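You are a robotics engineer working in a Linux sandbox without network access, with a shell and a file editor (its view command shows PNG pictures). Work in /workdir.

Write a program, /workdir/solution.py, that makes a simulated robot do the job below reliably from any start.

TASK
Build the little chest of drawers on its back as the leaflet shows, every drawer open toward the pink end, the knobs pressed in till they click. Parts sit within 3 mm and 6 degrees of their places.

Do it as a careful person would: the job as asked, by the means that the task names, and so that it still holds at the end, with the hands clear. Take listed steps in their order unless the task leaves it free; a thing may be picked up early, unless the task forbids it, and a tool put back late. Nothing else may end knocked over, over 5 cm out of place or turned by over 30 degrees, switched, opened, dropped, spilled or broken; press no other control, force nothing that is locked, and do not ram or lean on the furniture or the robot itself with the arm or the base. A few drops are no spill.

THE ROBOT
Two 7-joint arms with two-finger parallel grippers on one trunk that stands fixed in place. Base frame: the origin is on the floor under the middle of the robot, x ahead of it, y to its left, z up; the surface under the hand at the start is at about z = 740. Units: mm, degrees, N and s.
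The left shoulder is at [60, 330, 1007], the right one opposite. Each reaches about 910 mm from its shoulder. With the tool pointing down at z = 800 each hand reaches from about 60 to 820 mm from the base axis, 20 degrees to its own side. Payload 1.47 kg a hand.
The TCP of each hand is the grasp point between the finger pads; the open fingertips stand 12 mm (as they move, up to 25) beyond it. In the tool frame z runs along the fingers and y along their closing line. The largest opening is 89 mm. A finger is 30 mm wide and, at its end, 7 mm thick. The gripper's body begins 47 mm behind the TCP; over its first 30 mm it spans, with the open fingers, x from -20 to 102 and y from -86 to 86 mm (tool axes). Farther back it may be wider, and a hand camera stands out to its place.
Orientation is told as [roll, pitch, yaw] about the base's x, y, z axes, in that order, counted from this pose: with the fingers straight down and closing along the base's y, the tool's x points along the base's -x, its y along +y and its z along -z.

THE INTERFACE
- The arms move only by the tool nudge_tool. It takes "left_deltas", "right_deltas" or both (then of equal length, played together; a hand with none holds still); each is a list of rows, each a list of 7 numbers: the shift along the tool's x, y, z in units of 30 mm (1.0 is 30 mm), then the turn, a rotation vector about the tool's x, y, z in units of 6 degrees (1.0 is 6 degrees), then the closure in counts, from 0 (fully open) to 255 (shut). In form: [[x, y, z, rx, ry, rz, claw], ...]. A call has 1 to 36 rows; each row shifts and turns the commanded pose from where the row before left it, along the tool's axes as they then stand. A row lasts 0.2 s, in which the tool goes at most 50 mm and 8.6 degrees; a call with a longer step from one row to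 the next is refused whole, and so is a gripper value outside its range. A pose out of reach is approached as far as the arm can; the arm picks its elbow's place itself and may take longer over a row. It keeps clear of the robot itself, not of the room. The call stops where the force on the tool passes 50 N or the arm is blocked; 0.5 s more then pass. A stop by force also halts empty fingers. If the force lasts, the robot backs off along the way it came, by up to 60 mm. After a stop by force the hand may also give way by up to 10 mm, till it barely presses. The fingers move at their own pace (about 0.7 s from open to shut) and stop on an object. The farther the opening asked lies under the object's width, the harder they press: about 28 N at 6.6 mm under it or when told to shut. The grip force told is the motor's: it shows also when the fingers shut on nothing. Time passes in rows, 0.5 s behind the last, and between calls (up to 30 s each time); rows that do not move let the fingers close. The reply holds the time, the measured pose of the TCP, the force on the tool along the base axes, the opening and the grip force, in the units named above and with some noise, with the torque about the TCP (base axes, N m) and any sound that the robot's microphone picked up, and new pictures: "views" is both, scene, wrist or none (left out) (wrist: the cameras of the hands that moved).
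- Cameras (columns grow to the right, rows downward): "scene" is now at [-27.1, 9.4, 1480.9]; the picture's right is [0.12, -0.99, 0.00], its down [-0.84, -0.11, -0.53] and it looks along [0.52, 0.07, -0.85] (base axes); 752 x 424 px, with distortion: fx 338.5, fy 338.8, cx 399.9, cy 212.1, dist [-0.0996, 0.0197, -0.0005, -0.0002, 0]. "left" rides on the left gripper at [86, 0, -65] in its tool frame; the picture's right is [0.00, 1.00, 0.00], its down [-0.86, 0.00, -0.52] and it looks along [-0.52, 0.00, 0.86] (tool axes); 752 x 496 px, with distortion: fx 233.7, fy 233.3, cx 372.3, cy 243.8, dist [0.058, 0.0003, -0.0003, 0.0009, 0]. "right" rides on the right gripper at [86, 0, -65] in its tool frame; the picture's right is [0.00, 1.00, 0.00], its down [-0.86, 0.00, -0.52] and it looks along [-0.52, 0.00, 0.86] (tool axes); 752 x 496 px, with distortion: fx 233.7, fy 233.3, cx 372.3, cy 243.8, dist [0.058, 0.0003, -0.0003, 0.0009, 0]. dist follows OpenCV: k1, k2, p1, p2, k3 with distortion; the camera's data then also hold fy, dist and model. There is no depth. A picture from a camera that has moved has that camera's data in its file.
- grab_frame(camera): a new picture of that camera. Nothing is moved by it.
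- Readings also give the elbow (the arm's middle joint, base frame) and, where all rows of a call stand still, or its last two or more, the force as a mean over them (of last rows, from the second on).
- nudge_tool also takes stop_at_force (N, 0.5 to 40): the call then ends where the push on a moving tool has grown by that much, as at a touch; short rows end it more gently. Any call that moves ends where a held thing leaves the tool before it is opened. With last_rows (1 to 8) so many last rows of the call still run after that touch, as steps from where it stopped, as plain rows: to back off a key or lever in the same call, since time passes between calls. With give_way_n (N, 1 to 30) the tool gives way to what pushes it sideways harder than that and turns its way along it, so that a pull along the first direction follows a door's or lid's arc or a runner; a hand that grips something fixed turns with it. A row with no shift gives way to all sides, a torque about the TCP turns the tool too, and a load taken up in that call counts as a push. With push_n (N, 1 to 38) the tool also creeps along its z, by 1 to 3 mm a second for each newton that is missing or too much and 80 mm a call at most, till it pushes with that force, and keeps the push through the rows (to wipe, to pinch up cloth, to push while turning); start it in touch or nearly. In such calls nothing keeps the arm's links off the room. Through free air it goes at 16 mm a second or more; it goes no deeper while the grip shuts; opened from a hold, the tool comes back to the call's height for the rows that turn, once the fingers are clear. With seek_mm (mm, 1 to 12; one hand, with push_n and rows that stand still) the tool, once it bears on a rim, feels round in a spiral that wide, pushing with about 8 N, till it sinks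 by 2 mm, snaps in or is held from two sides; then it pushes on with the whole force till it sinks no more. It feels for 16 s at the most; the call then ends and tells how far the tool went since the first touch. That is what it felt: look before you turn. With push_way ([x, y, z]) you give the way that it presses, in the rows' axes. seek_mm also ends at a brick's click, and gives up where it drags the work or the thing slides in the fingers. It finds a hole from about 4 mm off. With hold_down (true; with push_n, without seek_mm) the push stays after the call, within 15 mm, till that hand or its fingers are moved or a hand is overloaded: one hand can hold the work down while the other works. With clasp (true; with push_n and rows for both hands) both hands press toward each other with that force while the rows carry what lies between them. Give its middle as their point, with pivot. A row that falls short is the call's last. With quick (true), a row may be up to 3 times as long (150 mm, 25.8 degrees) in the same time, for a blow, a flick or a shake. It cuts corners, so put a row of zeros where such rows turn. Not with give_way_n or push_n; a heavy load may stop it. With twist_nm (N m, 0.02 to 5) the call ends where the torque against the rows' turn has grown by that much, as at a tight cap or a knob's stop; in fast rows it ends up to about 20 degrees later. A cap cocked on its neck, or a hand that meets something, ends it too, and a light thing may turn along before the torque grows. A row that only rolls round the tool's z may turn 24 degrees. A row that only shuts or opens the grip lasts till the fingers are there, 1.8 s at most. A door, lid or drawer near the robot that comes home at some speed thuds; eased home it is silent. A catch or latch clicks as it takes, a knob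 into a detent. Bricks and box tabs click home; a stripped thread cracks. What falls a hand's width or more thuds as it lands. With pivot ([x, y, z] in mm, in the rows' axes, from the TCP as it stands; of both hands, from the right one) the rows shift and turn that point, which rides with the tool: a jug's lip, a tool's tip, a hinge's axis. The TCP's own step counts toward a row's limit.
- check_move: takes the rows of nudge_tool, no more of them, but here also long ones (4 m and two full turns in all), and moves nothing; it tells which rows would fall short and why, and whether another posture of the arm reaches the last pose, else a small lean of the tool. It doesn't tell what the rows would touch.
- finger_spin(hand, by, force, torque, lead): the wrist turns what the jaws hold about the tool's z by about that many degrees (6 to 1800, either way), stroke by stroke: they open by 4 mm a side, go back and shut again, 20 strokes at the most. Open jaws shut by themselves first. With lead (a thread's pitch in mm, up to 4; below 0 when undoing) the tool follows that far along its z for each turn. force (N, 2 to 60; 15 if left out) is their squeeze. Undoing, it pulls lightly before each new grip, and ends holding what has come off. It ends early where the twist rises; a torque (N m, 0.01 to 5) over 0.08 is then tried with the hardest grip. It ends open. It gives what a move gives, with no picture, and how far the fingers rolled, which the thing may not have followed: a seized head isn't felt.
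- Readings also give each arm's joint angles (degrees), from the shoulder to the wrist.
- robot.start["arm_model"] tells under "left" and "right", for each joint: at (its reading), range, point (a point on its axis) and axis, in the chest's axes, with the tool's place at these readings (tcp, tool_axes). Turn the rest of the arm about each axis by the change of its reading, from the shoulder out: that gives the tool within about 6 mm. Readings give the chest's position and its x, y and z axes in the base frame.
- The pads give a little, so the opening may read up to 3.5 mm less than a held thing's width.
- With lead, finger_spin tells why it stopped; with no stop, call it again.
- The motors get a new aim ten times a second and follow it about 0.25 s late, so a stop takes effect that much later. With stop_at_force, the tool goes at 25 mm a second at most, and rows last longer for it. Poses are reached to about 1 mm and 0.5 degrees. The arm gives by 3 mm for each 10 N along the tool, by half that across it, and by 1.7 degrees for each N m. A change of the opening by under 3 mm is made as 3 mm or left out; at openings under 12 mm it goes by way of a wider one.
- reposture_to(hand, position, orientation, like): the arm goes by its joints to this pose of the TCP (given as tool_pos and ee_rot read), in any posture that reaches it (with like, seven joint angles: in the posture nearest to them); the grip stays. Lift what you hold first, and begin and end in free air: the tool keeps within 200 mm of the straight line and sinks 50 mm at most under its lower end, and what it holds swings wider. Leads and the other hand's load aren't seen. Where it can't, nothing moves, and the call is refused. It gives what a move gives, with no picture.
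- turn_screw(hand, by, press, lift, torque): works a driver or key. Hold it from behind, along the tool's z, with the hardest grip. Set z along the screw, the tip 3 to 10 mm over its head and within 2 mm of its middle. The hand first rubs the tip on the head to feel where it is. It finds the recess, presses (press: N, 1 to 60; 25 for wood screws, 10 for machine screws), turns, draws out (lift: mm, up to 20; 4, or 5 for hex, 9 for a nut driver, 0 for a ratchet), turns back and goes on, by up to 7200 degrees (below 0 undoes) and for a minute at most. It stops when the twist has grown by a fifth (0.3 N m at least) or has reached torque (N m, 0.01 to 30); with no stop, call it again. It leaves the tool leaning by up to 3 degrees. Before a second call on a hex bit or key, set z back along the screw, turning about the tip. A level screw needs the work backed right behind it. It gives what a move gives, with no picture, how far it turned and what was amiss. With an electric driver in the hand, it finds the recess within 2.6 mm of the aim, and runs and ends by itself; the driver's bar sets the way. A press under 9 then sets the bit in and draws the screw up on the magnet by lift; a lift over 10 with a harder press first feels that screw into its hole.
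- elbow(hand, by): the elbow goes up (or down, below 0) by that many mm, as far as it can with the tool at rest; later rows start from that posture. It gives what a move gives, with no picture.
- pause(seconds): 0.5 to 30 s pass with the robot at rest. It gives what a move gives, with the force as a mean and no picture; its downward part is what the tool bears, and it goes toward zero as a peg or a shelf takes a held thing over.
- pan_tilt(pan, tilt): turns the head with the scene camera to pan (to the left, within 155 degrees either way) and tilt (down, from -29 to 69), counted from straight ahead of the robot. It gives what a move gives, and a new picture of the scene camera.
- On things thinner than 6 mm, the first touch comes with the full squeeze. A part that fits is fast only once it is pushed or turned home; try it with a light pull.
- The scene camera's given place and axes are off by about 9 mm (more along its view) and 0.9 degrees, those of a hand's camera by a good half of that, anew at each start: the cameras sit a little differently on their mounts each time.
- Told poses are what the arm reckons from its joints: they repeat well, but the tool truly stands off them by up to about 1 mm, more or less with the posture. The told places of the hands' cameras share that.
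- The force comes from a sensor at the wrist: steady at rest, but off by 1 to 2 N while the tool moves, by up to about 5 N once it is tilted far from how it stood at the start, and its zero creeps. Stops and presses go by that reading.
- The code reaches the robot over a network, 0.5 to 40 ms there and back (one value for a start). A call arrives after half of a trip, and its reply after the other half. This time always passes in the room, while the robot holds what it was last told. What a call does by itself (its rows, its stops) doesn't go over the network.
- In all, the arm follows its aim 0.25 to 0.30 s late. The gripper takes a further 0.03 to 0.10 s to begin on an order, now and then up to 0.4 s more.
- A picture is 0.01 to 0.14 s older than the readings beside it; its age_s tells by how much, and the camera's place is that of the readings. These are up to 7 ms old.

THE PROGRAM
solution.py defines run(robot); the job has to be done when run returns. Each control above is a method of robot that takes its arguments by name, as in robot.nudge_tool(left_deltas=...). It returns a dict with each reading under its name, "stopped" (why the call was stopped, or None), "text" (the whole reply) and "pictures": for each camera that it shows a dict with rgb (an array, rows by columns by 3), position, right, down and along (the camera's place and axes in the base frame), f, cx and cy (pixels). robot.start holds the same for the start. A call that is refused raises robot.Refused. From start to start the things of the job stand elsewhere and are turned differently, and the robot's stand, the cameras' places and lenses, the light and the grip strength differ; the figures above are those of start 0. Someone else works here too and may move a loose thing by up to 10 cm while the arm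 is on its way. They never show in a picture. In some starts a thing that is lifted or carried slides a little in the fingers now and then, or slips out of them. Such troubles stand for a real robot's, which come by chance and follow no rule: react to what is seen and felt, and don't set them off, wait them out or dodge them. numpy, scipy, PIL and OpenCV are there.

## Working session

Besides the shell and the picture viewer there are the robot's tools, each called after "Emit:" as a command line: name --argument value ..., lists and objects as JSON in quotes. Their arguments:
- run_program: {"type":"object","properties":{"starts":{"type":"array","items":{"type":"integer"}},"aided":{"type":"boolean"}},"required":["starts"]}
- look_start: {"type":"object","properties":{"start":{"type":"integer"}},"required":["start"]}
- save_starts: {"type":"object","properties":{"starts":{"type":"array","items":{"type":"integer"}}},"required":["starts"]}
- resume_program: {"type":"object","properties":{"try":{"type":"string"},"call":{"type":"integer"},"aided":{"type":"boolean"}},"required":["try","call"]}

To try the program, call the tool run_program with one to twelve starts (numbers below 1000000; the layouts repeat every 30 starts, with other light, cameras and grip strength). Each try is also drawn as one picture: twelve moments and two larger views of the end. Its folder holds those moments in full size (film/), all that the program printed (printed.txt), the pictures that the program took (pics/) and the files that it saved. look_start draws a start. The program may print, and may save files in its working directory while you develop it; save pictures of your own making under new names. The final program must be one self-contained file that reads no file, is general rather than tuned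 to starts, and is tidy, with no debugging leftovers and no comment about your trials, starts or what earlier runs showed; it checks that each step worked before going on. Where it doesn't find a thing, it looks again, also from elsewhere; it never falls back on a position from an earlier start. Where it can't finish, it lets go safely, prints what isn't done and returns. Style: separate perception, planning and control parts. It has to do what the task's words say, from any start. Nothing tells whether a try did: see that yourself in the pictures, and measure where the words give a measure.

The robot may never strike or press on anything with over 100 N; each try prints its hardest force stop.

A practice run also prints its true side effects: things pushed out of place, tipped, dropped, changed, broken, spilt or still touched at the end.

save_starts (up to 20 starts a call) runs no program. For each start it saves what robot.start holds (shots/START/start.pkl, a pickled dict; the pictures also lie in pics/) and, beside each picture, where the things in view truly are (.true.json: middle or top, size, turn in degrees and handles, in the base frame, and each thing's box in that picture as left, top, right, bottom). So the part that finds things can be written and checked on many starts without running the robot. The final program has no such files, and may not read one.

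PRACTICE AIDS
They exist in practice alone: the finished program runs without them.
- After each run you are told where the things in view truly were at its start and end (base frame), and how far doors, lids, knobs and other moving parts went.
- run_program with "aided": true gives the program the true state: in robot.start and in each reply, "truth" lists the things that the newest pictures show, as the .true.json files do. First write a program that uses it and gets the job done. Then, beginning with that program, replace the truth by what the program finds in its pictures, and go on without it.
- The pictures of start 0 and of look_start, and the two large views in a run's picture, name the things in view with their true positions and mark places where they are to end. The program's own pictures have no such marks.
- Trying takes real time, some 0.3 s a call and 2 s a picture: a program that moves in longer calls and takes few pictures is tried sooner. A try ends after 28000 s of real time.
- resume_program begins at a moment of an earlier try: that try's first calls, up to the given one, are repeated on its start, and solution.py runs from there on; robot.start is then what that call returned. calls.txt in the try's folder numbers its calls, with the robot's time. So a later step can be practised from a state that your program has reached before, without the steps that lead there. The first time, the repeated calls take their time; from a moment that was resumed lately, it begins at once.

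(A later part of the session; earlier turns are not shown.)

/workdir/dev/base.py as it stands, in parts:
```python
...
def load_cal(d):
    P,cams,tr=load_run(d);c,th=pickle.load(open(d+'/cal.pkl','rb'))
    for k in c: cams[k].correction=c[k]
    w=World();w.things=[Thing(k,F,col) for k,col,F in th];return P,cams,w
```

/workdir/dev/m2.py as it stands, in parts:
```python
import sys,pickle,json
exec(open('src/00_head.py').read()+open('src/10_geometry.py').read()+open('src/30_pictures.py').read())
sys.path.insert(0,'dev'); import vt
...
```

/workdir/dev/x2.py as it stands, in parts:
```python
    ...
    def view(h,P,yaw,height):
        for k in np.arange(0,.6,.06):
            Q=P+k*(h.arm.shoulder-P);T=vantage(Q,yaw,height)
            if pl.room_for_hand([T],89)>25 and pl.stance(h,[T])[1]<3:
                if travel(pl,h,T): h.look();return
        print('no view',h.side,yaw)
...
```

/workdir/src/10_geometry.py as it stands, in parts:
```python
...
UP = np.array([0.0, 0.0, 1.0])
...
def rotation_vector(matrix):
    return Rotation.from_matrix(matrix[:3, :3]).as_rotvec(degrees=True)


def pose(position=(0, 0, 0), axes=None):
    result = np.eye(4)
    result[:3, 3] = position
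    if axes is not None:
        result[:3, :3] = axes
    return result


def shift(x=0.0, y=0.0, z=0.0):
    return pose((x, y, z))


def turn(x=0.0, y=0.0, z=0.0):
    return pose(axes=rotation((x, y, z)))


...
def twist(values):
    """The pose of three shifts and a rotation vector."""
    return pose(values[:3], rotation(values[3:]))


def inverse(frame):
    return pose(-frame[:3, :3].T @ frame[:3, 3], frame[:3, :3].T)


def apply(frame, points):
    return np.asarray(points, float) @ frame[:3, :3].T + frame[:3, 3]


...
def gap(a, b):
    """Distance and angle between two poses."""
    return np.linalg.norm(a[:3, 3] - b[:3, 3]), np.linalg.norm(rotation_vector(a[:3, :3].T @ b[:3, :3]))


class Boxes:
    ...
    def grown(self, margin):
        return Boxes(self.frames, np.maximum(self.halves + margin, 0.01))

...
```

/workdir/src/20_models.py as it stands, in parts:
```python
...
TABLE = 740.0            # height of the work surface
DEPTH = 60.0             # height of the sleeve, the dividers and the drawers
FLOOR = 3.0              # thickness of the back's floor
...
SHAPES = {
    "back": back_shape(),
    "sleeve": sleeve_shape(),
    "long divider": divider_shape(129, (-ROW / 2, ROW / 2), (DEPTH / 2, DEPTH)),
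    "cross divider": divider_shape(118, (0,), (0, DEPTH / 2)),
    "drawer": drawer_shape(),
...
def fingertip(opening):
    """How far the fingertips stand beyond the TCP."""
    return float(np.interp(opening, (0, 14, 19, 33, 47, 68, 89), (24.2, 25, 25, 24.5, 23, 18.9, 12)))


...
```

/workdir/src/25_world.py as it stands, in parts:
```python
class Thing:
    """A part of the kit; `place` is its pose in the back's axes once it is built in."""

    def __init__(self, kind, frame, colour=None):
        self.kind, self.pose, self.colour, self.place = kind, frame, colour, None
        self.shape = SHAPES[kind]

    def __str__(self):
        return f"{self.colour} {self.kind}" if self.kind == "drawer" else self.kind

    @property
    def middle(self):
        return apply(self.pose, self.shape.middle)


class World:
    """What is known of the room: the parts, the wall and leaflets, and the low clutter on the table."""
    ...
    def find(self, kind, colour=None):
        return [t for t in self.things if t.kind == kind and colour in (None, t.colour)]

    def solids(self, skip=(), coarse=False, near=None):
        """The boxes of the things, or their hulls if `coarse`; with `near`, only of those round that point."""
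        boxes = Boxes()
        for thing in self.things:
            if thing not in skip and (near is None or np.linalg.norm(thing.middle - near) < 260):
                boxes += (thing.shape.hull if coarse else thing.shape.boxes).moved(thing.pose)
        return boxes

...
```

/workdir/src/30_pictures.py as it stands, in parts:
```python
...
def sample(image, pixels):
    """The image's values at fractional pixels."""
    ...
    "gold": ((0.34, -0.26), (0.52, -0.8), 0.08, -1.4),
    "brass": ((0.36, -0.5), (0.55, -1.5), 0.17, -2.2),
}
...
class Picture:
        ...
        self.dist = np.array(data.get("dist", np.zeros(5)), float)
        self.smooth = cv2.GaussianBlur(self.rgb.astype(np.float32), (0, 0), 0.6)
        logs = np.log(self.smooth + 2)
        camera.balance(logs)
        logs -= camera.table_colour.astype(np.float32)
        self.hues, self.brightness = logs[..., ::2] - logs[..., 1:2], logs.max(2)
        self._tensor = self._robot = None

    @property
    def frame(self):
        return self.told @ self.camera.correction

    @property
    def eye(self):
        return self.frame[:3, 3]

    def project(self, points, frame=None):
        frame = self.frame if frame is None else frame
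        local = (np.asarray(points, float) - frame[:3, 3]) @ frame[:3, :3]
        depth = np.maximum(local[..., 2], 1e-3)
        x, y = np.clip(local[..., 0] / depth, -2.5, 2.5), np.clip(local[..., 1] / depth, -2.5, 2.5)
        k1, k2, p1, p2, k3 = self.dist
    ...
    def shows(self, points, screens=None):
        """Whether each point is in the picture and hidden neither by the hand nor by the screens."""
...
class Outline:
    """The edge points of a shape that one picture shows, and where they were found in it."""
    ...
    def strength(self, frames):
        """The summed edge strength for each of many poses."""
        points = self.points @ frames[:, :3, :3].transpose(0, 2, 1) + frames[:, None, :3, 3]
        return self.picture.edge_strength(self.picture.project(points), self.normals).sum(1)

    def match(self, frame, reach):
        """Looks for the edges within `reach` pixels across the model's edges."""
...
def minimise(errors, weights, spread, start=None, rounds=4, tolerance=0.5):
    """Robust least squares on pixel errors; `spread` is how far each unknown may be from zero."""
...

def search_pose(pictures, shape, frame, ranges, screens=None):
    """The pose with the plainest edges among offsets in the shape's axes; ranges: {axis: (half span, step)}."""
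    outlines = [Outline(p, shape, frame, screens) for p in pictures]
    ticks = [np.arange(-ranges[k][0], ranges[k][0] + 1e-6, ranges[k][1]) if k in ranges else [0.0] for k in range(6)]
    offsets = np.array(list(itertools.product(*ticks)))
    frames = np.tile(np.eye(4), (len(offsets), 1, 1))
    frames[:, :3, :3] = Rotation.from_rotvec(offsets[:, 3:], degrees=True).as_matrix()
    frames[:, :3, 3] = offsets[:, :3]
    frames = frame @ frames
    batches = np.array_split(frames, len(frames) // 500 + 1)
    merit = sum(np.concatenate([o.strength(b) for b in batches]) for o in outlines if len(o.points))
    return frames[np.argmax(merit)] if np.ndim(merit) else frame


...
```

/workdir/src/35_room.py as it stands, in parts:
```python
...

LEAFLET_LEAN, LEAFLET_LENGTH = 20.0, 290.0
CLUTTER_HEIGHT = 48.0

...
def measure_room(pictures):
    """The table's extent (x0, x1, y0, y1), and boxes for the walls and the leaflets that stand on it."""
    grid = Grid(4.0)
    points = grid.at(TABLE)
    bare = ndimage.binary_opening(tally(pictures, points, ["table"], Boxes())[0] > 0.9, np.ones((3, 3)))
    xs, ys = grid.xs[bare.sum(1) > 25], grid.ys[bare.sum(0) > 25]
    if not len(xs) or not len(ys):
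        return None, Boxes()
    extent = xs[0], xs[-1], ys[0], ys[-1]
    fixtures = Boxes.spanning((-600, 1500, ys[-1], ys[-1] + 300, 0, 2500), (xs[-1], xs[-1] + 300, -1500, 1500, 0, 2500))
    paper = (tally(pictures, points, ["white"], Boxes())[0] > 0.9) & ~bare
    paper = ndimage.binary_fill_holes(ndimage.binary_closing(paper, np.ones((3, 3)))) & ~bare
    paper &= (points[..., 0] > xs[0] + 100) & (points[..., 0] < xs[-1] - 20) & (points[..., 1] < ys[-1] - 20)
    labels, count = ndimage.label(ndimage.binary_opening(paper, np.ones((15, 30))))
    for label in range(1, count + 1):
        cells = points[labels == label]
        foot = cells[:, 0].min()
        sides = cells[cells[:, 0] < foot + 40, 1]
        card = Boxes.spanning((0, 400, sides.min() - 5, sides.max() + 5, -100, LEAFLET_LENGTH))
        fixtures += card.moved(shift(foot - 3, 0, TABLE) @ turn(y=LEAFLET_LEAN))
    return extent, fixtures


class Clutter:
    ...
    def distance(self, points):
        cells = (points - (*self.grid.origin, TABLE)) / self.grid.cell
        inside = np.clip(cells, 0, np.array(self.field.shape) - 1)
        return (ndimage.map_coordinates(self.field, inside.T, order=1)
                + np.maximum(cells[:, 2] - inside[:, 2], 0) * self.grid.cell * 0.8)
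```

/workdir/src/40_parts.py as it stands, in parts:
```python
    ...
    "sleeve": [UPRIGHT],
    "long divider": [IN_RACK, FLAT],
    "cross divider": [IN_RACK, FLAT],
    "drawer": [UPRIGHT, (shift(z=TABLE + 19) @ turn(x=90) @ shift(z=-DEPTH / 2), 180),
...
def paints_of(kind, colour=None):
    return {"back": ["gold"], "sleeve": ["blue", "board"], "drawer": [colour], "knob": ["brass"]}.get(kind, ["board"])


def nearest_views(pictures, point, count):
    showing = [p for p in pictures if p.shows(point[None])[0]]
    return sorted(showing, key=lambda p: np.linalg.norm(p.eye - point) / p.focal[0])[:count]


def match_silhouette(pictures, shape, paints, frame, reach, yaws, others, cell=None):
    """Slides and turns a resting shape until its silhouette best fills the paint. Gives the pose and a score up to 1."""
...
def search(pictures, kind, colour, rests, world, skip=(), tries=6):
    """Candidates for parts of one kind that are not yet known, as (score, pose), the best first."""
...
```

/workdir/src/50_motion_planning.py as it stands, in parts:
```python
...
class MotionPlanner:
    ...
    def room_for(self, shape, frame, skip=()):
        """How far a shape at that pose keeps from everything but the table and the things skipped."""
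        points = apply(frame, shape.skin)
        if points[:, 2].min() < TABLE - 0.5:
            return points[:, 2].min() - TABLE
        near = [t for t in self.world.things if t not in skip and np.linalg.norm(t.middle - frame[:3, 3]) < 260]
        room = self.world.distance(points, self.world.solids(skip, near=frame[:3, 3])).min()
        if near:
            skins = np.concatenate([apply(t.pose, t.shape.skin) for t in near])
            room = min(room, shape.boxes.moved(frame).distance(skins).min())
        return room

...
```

View /workdir/v/a.png

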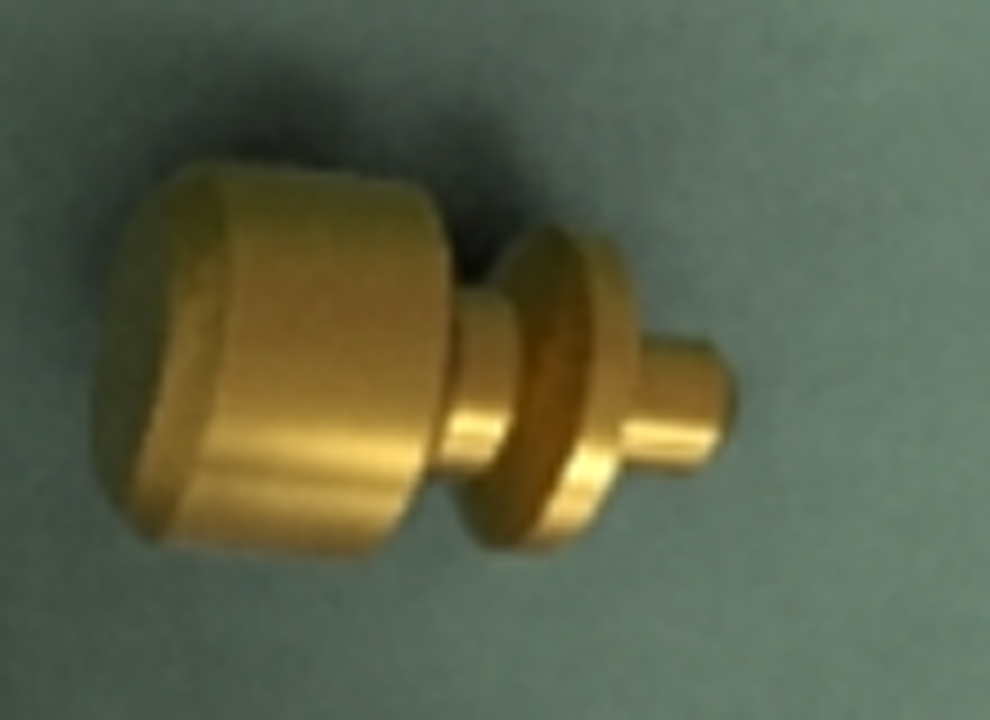

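```bash
cd /workdir && python3 - <<'E'
s=open('src/35_room.py').read()
s=s.replace('LEAFLET_LEAN, LEAFLET_LENGTH = 20.0, 290.0\nCLUTTER_HEIGHT = 48.0','LEAFLET_LEAN, LEAFLET_LENGTH = 24.0, 300.0\nCLUTTER_HEIGHT = 42.0').replace('shift(foot - 3, 0, TABLE)','shift(foot - 5, 0, TABLE)')
open('src/35_room.py','w').write(s)
s=open('src/30_pictures.py').read()
s=s.replace('''"brass": ((0.36, -0.5), (0.55, -1.5), 0.17, -2.2),''','''"brass": ((0.22, -0.45), (0.6, -1.5), 0.19, -2.2),''')
old=s[s.index('def search_pose'):]
new='''def search_pose(pictures, shape, frame, pivot, ranges, screens=None):
    """The pose with the plainest edges among offsets in the pivot's axes; ranges: {axis: (half span, step)}."""
    outlines = [Outline(p, shape, frame, screens) for p in pictures]
    ticks = [np.arange(-ranges[k][0], ranges[k][0] + 1e-6, ranges[k][1]) if k in ranges else [0.0] for k in range(6)]
    offsets = np.array(list(itertools.product(*ticks)))
    frames = np.tile(np.eye(4), (len(offsets), 1, 1))
    frames[:, :3, :3] = Rotation.from_rotvec(offsets[:, 3:], degrees=True).as_matrix()
    frames[:, :3, 3] = offsets[:, :3]
    frames = pivot @ frames @ inverse(pivot) @ frame
    batches = np.array_split(frames, len(frames) // 500 + 1)
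    merit = sum(np.concatenate([o.strength(b) for b in batches]) for o in outlines if len(o.points))
    return frames[np.argmax(merit)] if np.ndim(merit) else frame


def fit_pose(pictures, shape, frame, pivot, spread, screens=None, prior=None):
    """Refines a pose on the edges, by offsets in the pivot's axes. Gives it with the share of the edges that agree."""
    local = inverse(pivot) @ (frame if prior is None else prior)
    offset = inverse(pivot) @ frame @ inverse(local)
    values = np.r_[offset[:3, 3], rotation_vector(offset)]
    for reach in (2.5, 1.5, 1.5):
        outlines = [Outline(p, shape, frame, screens).match(frame, reach) for p in pictures]
        if sum(len(o.points) for o in outlines) < 12:
            return frame, 0.0
        weights = np.concatenate([o.weights for o in outlines])

        def errors(v, outlines=outlines):
            return np.concatenate([o.errors(pivot @ twist(v) @ local) for o in outlines])

        values = minimise(errors, weights, spread, values)
        frame = pivot @ twist(values) @ local
    return frame, float(np.mean((np.abs(errors(values)) < 0.8) & (weights > 0.15)))
'''
s=s.replace(old,new)
open('src/30_pictures.py','w').write(s)

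s=open('src/25_world.py').read()
s=s.replace('''    """A part of the kit; `place` is its pose in the back's axes once it is built in."""
''','''    """A part of the kit. `place` is its pose in the back's axes once it is built in; `lost` if its pose is stale."""
''').replace('''        self.shape = SHAPES[kind]
''','''        self.shape, self.lost = SHAPES[kind], False
''')
s=s.replace('''    def solids(self''','''    @property
    def chest(self):
        """The back and all that is built into it."""
        return [t for t in self.things if t.place is not None]

    def solids(self''')
s=s.replace('''            if thing not in skip and (near is None or np.linalg.norm(thing.middle - near) < 260):
''','''            if thing not in skip and not thing.lost and (near is None or np.linalg.norm(thing.middle - near) < 260):
''')
open('src/25_world.py','w').write(s)
s=open('src/50_motion_planning.py').read()
s=s.replace('''        near = [t for t in self.world.things if t not in skip and np.linalg.norm(t.middle - frame[:3, 3]) < 260]
''','''        near = [t for t in self.world.things
                if t not in skip and not t.lost and np.linalg.norm(t.middle - frame[:3, 3]) < 260]
''')
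open('src/50_motion_planning.py','w').write(s)
E
cat > src/45_tracking.py <<'E'

# ======================================================================================
# Perception: keeping track of the parts
# ======================================================================================

KIT = [("back", None, 1), ("sleeve", None, 1), ("drawer", "pink", 2), ("drawer", "teal", 2), ("drawer", "white", 2),
       ("long divider", None, 1), ("cross divider", None, 2), ("knob", None, 6)]


def spun(frame, shape, axis):
    """The pose turned half round one of its own axes, about the shape's middle."""
    return frame @ pose(shape.middle) @ turn(*(180 * np.eye(3)[axis])) @ pose(-shape.middle)


def face_unevenness(pictures, frame, side, screens):
    """How unevenly lit a drawer's big face is in its best view: an open side is uneven. None without such a view."""
    grid = np.stack(np.meshgrid(np.arange(-22, 23, 2.0), [19.0 * side], np.arange(8, 53, 2.0)), -1).reshape(-1, 3)
    points, middle = apply(frame, grid), apply(frame, grid.mean(0))
    sizes = [side * frame[:3, 1] @ (p.eye - middle) * p.focal[0] / ((p.eye - middle) ** 2).sum() for p in pictures]
    for k in np.argsort(sizes)[::-1]:
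        if sizes[k] > 0.13 and pictures[k].shows(points, screens).all():
            light = np.log(sample(pictures[k].smooth, pictures[k].project(points)).sum(1) + 6)
            light = cv2.blur(light.reshape(23, 23), (3, 3)).ravel()
            plane = np.c_[np.ones(len(grid)), grid[:, ::2]]
            return float(np.std(light - plane @ np.linalg.lstsq(plane, light, rcond=None)[0]))
    return None


def shows_hole(pictures, frame):
    """Whether the drawer's face that should have the hole has it; None if no picture looks at that face."""
    angles = np.arange(8) * math.pi / 4
    ring = np.c_[np.cos(angles), np.sin(angles), np.zeros(8)]
    spots = np.array([(x, y, DEPTH) for x in (-1.5, 0, 1.5) for y in (-1.5, 0, 1.5)])
    face = apply(frame, DEPTH * UP)
    sizes = [frame[:3, 2] @ (p.eye - face) * p.focal[0] / ((p.eye - face) ** 2).sum() * p.shows(face[None])[0]
             for p in pictures]
    if max(sizes, default=0) < 0.3:
        return None
    picture = pictures[int(np.argmax(sizes))]

    def light(points):
        return sample(picture.smooth, picture.project(apply(frame, points))).sum(-1)

    return bool((light(spots) / light(spots[:, None] + 6 * ring).min(1)).min() < 0.85)


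class Tracker:
    """Keeps the world's things in line with the pictures."""

    def __init__(self, world):
        self.world = world

    def _fit(self, thing, frame, pictures, wide=1.0):
        """The pose near the given one that the edges show, and how well they agree."""
        shape, screens = thing.shape, self.world.solids([thing], near=apply(frame, thing.shape.middle)).grown(-0.2)
        views = nearest_views(pictures, apply(frame, shape.middle), 4)
        if thing.kind == "knob":
            yaws = np.arange(-15, 16, 3) if abs(frame[2, 2]) < 0.5 else [0]
            return match_silhouette(views[:2], shape, ["brass"], frame, 4 * wide, yaws, screens, 0.35)
        swing = wide * min(5.0, 170 / np.linalg.norm(shape.half))
        ranges = {0: (3 * wide, 0.75 * wide), 1: (3 * wide, 0.75 * wide), 5: (swing, swing / 4)}
        if "divider" in thing.kind and abs(frame[2, 2]) > 0.9:
            pivot, spread = frame @ pose(2 * shape.middle * (frame[2, 2] > 0)), (3, 3, 0.01, 2, 0, 3)
        else:
            pivot, spread = pose(apply(frame, shape.middle)), (3, 3, 0.01, 0, 0, 3)
        return fit_pose(views, shape, search_pose(views, shape, frame, pivot, ranges, screens), pivot, spread, screens)

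    def _turned_right(self, thing, frame, pictures):
        """Of the poses with the same silhouette, the one that the details show; in doubt, the nearest to the last."""
        shape, screens = thing.shape, self.world.solids([thing], coarse=True).grown(2)
        options = [frame, spun(frame, shape, 2)]
        if thing.kind == "knob":
            return frame
        if thing.kind == "drawer" or "divider" in thing.kind and abs(frame[2, 2]) < 0.5:
            options += [spun(option, shape, 1) for option in options]

        def merit(option):
            nearness = -gap(option, thing.pose)[1] / 1000
            if thing.kind == "drawer":
                mouth, bottom = (face_unevenness(pictures, option, side, screens) for side in (-1, 1))
                holes = [shows_hole(pictures, option), shows_hole(pictures, spun(option, shape, 1))]
                votes = [0 if u is None else np.clip((u - 0.065) / 0.03, -1, 1) for u in (mouth, bottom)]
                votes += [0 if h is None else 2 * h - 1 for h in holes]
                return np.dot(votes, (1, -1, 1, -1)) + nearness
            if len(options) == 4:
                outlines = [Outline(p, shape, option) for p in nearest_views(pictures, option[:3, 3], 3)]
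                return sum(o.strength(option[None])[0] for o in outlines if len(o.points)) + nearness
            return nearness

        return max(options, key=merit)

    def _moved(self, thing, frame):
        """Takes over a new pose; what is built together moves together."""
        motion = frame @ inverse(thing.pose)
        for part in [thing] if thing.place is None else self.world.chest:
            part.pose, part.lost = motion @ part.pose, False

    def follow(self, thing, pictures):
        """Refines the pose of a thing that should be about where it was. Tells whether it is there."""
        frame, merit = self._fit(thing, thing.pose, pictures)
        if merit < 0.55:
            mates = [thing] if thing.place is None else self.world.chest
            frame_b, score = match_silhouette(nearest_views(pictures, thing.middle, 3), thing.shape,
                                              paints_of(thing.kind, thing.colour), thing.pose, 14, np.arange(-12, 13, 3),
                                              self.world.solids(mates).grown(1.5))
            if score > 0.2:
                frame, merit = max((frame, merit), self._fit(thing, frame_b, pictures), key=lambda fit: fit[1])
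        if merit < (0.3 if thing.kind == "knob" else 0.42):
            return False
        self._moved(thing, self._turned_right(thing, frame, pictures) if thing.kind == "drawer" else frame)
        return True

    def seek(self, thing, pictures, rests=None):
        """Searches the whole table for a lost thing. Tells whether it was found."""
        mates = [thing] if thing.place is None else self.world.chest
        rests = rests or RESTS[thing.kind]
        if thing.place is not None:
            rests = [(shift(z=TABLE + thing.place[2, 3]), 180)]
        fits = []
        for score, frame in search(pictures, thing.kind, thing.colour, rests, self.world, mates, 4)[:4]:
            middle = apply(frame, thing.shape.middle)
            if score > 0.15 and self.world.solids(mates, coarse=True).distance(middle[None])[0] > 0:
                frame, merit = self._fit(thing, frame, pictures, 1.4)
                fits.append((merit * math.sqrt(score), merit, frame))
        fits = [fit for fit in fits if fit[1] > (0.3 if thing.kind == "knob" else 0.45)]
        if fits:
            frame = self._turned_right(thing, max(fits, key=lambda fit: fit[0])[2], pictures)
            self._moved(thing, frame)
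        return bool(fits)

    def sort_dividers(self, pictures):
        """Tells the long divider from the others by its ends and slots."""
        dividers = [t for t in self.world.things if "divider" in t.kind and not t.lost]

        def length_vote(thing):
            fits = [self._fit(Thing(kind, thing.pose), thing.pose, pictures) for kind in ("long divider", "cross divider")]
            return fits[0][1] - fits[1][1]

        for thing in dividers:
            thing.lost = True
            thing.vote = length_vote(thing)
            thing.lost = False

    def follow_chest(self, pictures):
        """Refines the chest's pose, and then where its loose parts sit in their play."""
        frame_part = (self.world.find("sleeve") + self.world.find("back"))
        if not self.follow(next(t for t in frame_part if t.place is not None), pictures):
            return False
        for part in self.world.chest:
            if "divider" in part.kind:
                screens = self.world.solids([part], near=part.middle).grown(-0.2)
                prior = self.world.find("sleeve")[0].pose @ shift(z=-FLOOR) @ part.place
                part.pose = fit_pose(pictures, part.shape, prior, prior, (0, 0.3, 0, 0, 0, 0.25), screens)[0]
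        return True

    def held_pose(self, thing, picture, opening):
        """Where a held thing truly is; it may have slid or swung between the pads. Also how well the edges agree."""
        screens = self.world.solids([thing], near=thing.middle).grown(-0.2)
        pivot = picture.tool @ shift(z=fingertip(opening) - 9)
        frame, merit = fit_pose([picture], thing.shape, thing.pose, pivot, (1, 0.3, 0.3, 0.4, 0.6, 0.3), screens)
        if merit < 0.6:
            start = search_pose([picture], thing.shape, thing.pose, pivot, {0: (9, 1), 2: (12, 1), 4: (12, 1)}, screens)
            other = fit_pose([picture], thing.shape, start, pivot, (2, 0.3, 2, 0.4, 2, 0.3), screens)
            if other[1] > merit + 0.08:
                return other
        return frame, merit
E
cat > dev/p5.py <<'E'
exec(open('dev/base.py').read())
for d in sys.argv[1:]:
    P,cams,T=load_cal(d);w=World();w.extent,w.fixtures=measure_room(P[1:]);w.things=[t for t in T.things if t.kind not in('knob','long divider','cross divider')];K=Tracker(w)
    out=[]
    for kind in ('long divider','cross divider','cross divider'):
        t=Thing(kind,np.eye(4));t.lost=True;w.things.append(t);t0=time.time()
        f=search(P[1:],kind,None,RESTS[kind][:1],w,[t],4)
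        ok=K.seek(t,P[1:],RESTS[kind][:1]);c=min([u for u in T.things if 'div' in u.kind],key=lambda u:np.linalg.norm(u.middle-t.middle))
        fl=[K._fit(Thing(k,t.pose),t.pose,P[1:])[1] for k in ('long divider','cross divider')] if not t.__setattr__('lost',True) else 0;t.lost=False
        print(d[-3:],kind,ok,c.kind,(t.middle-c.middle),np.array([a[0] for a in f]),np.array(fl),round(time.time()-t0,1))
E
python3 dev/p5.py runs/008*
```

```text
t12 long divider False long divider [-588.59 -400.06 -746.  ] [0.66 0.62 0.52 0.35] [0.03 0.01] 2.6
t12 cross divider True cross divider [-0.04  0.02  0.05] [0.67 0.62 0.55 0.31] [0.41 0.58] 2.2
t12 cross divider True cross divider [-0.52 -0.06  0.07] [0.64 0.62 0.57 0.31] [0.43 0.6 ] 2.2
t17 long divider True cross divider [-0.17  5.62  0.24] [0.61 0.58 0.48 0.48] [0.65 0.76] 2.8
t17 cross divider True cross divider [ 0.18 -0.02  0.01] [0.6  0.58 0.57 0.48] [0.51 0.73] 2.5
t17 cross divider True long divider [0.95 4.01 0.01] [0.57 0.5  0.48 0.48] [0.72 0.63] 2.7
rt2 long divider True cross divider [-0.04  5.93  0.06] [0.62 0.58 0.54 0.53] [0.49 0.68] 1.7
rt2 cross divider True cross divider [ 1.5   1.01 -0.01] [0.57 0.57 0.52 0.5 ] [0.46 0.6 ] 1.5
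rt2 cross divider False long divider [-640.19 -350.05 -746.  ] [0.52 0.5  0.45 0.25] [0.07 0.08] 1.4
t22 long divider True cross divider [0.08 5.38 0.03] [0.59 0.58 0.52 0.51] [0.42 0.6 ] 3.1
t22 cross divider True cross divider [0.34 0.16 0.01] [0.62 0.58 0.54 0.52] [0.56 0.7 ] 2.5
t22 cross divider False long divider [-589.36 -400.4  -745.99] [0.62 0.58 0.57 0.52] [0.22 0.21] 2.6
t27 long divider True cross divider [-0.41  5.42  0.2 ] [0.63 0.5  0.48 0.48] [0.49 0.64] 2.9
t27 cross divider False long divider [-489.87 -299.95 -746.  ] [0.52 0.49 0.49 0.23] [0.02 0.01] 2.4
t27 cross divider False long divider [-489.87 -299.95 -746.  ] [0.52 0.49 0.49 0.23] [0.02 0.01] 2.4
rt7 long divider True cross divider [0.58 6.31 0.01] [0.68 0.51 0.46 0.44] [0.55 0.59] 3.0
rt7 cross divider True cross divider [ 0.01 -0.03  0.06] [0.73 0.51 0.47 0.14] [0.52 0.7 ] 2.5
rt7 cross divider False long divider [-489.83 -399.79 -746.  ] [0.51 0.47 0.46 0.14] [0.13 0.12] 2.9
```

```bash
cd /workdir && ls && cat build.sh && wc -l src/* dev/*
```

```text
build.sh
dev
pics
runs
shots
solution.py
src
start0
v
#!/bin/bash
# usage: build.sh [extra dev files appended]
cd /workdir && cat src/*.py "$@" > solution.py && python3 -c "import ast;ast.parse(open('solution.py').read())" && wc -l solution.py
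    15 src/00_head.py
   127 src/10_geometry.py
   224 src/20_models.py
    51 src/25_world.py
   253 src/30_pictures.py
    84 src/35_room.py
   144 src/40_parts.py
   166 src/45_tracking.py
   130 src/50_motion_planning.py
   138 src/70_control.py
    47 dev/base.py
    30 dev/c1.py
    20 dev/m1.py
    58 dev/m2.py
    48 dev/m3.py
    27 dev/m4.py
    31 dev/m5.py
    18 dev/p1.py
    21 dev/p2.py
    35 dev/p3.py
    21 dev/p4.py
    10 dev/p5.py
    27 dev/t1.py
    13 dev/vt.py
    45 dev/x1.py
    22 dev/x2.py
    41 dev/x_common.py
    47 dev/xkin.py
    32 dev/xlib.py
  1925 total
```

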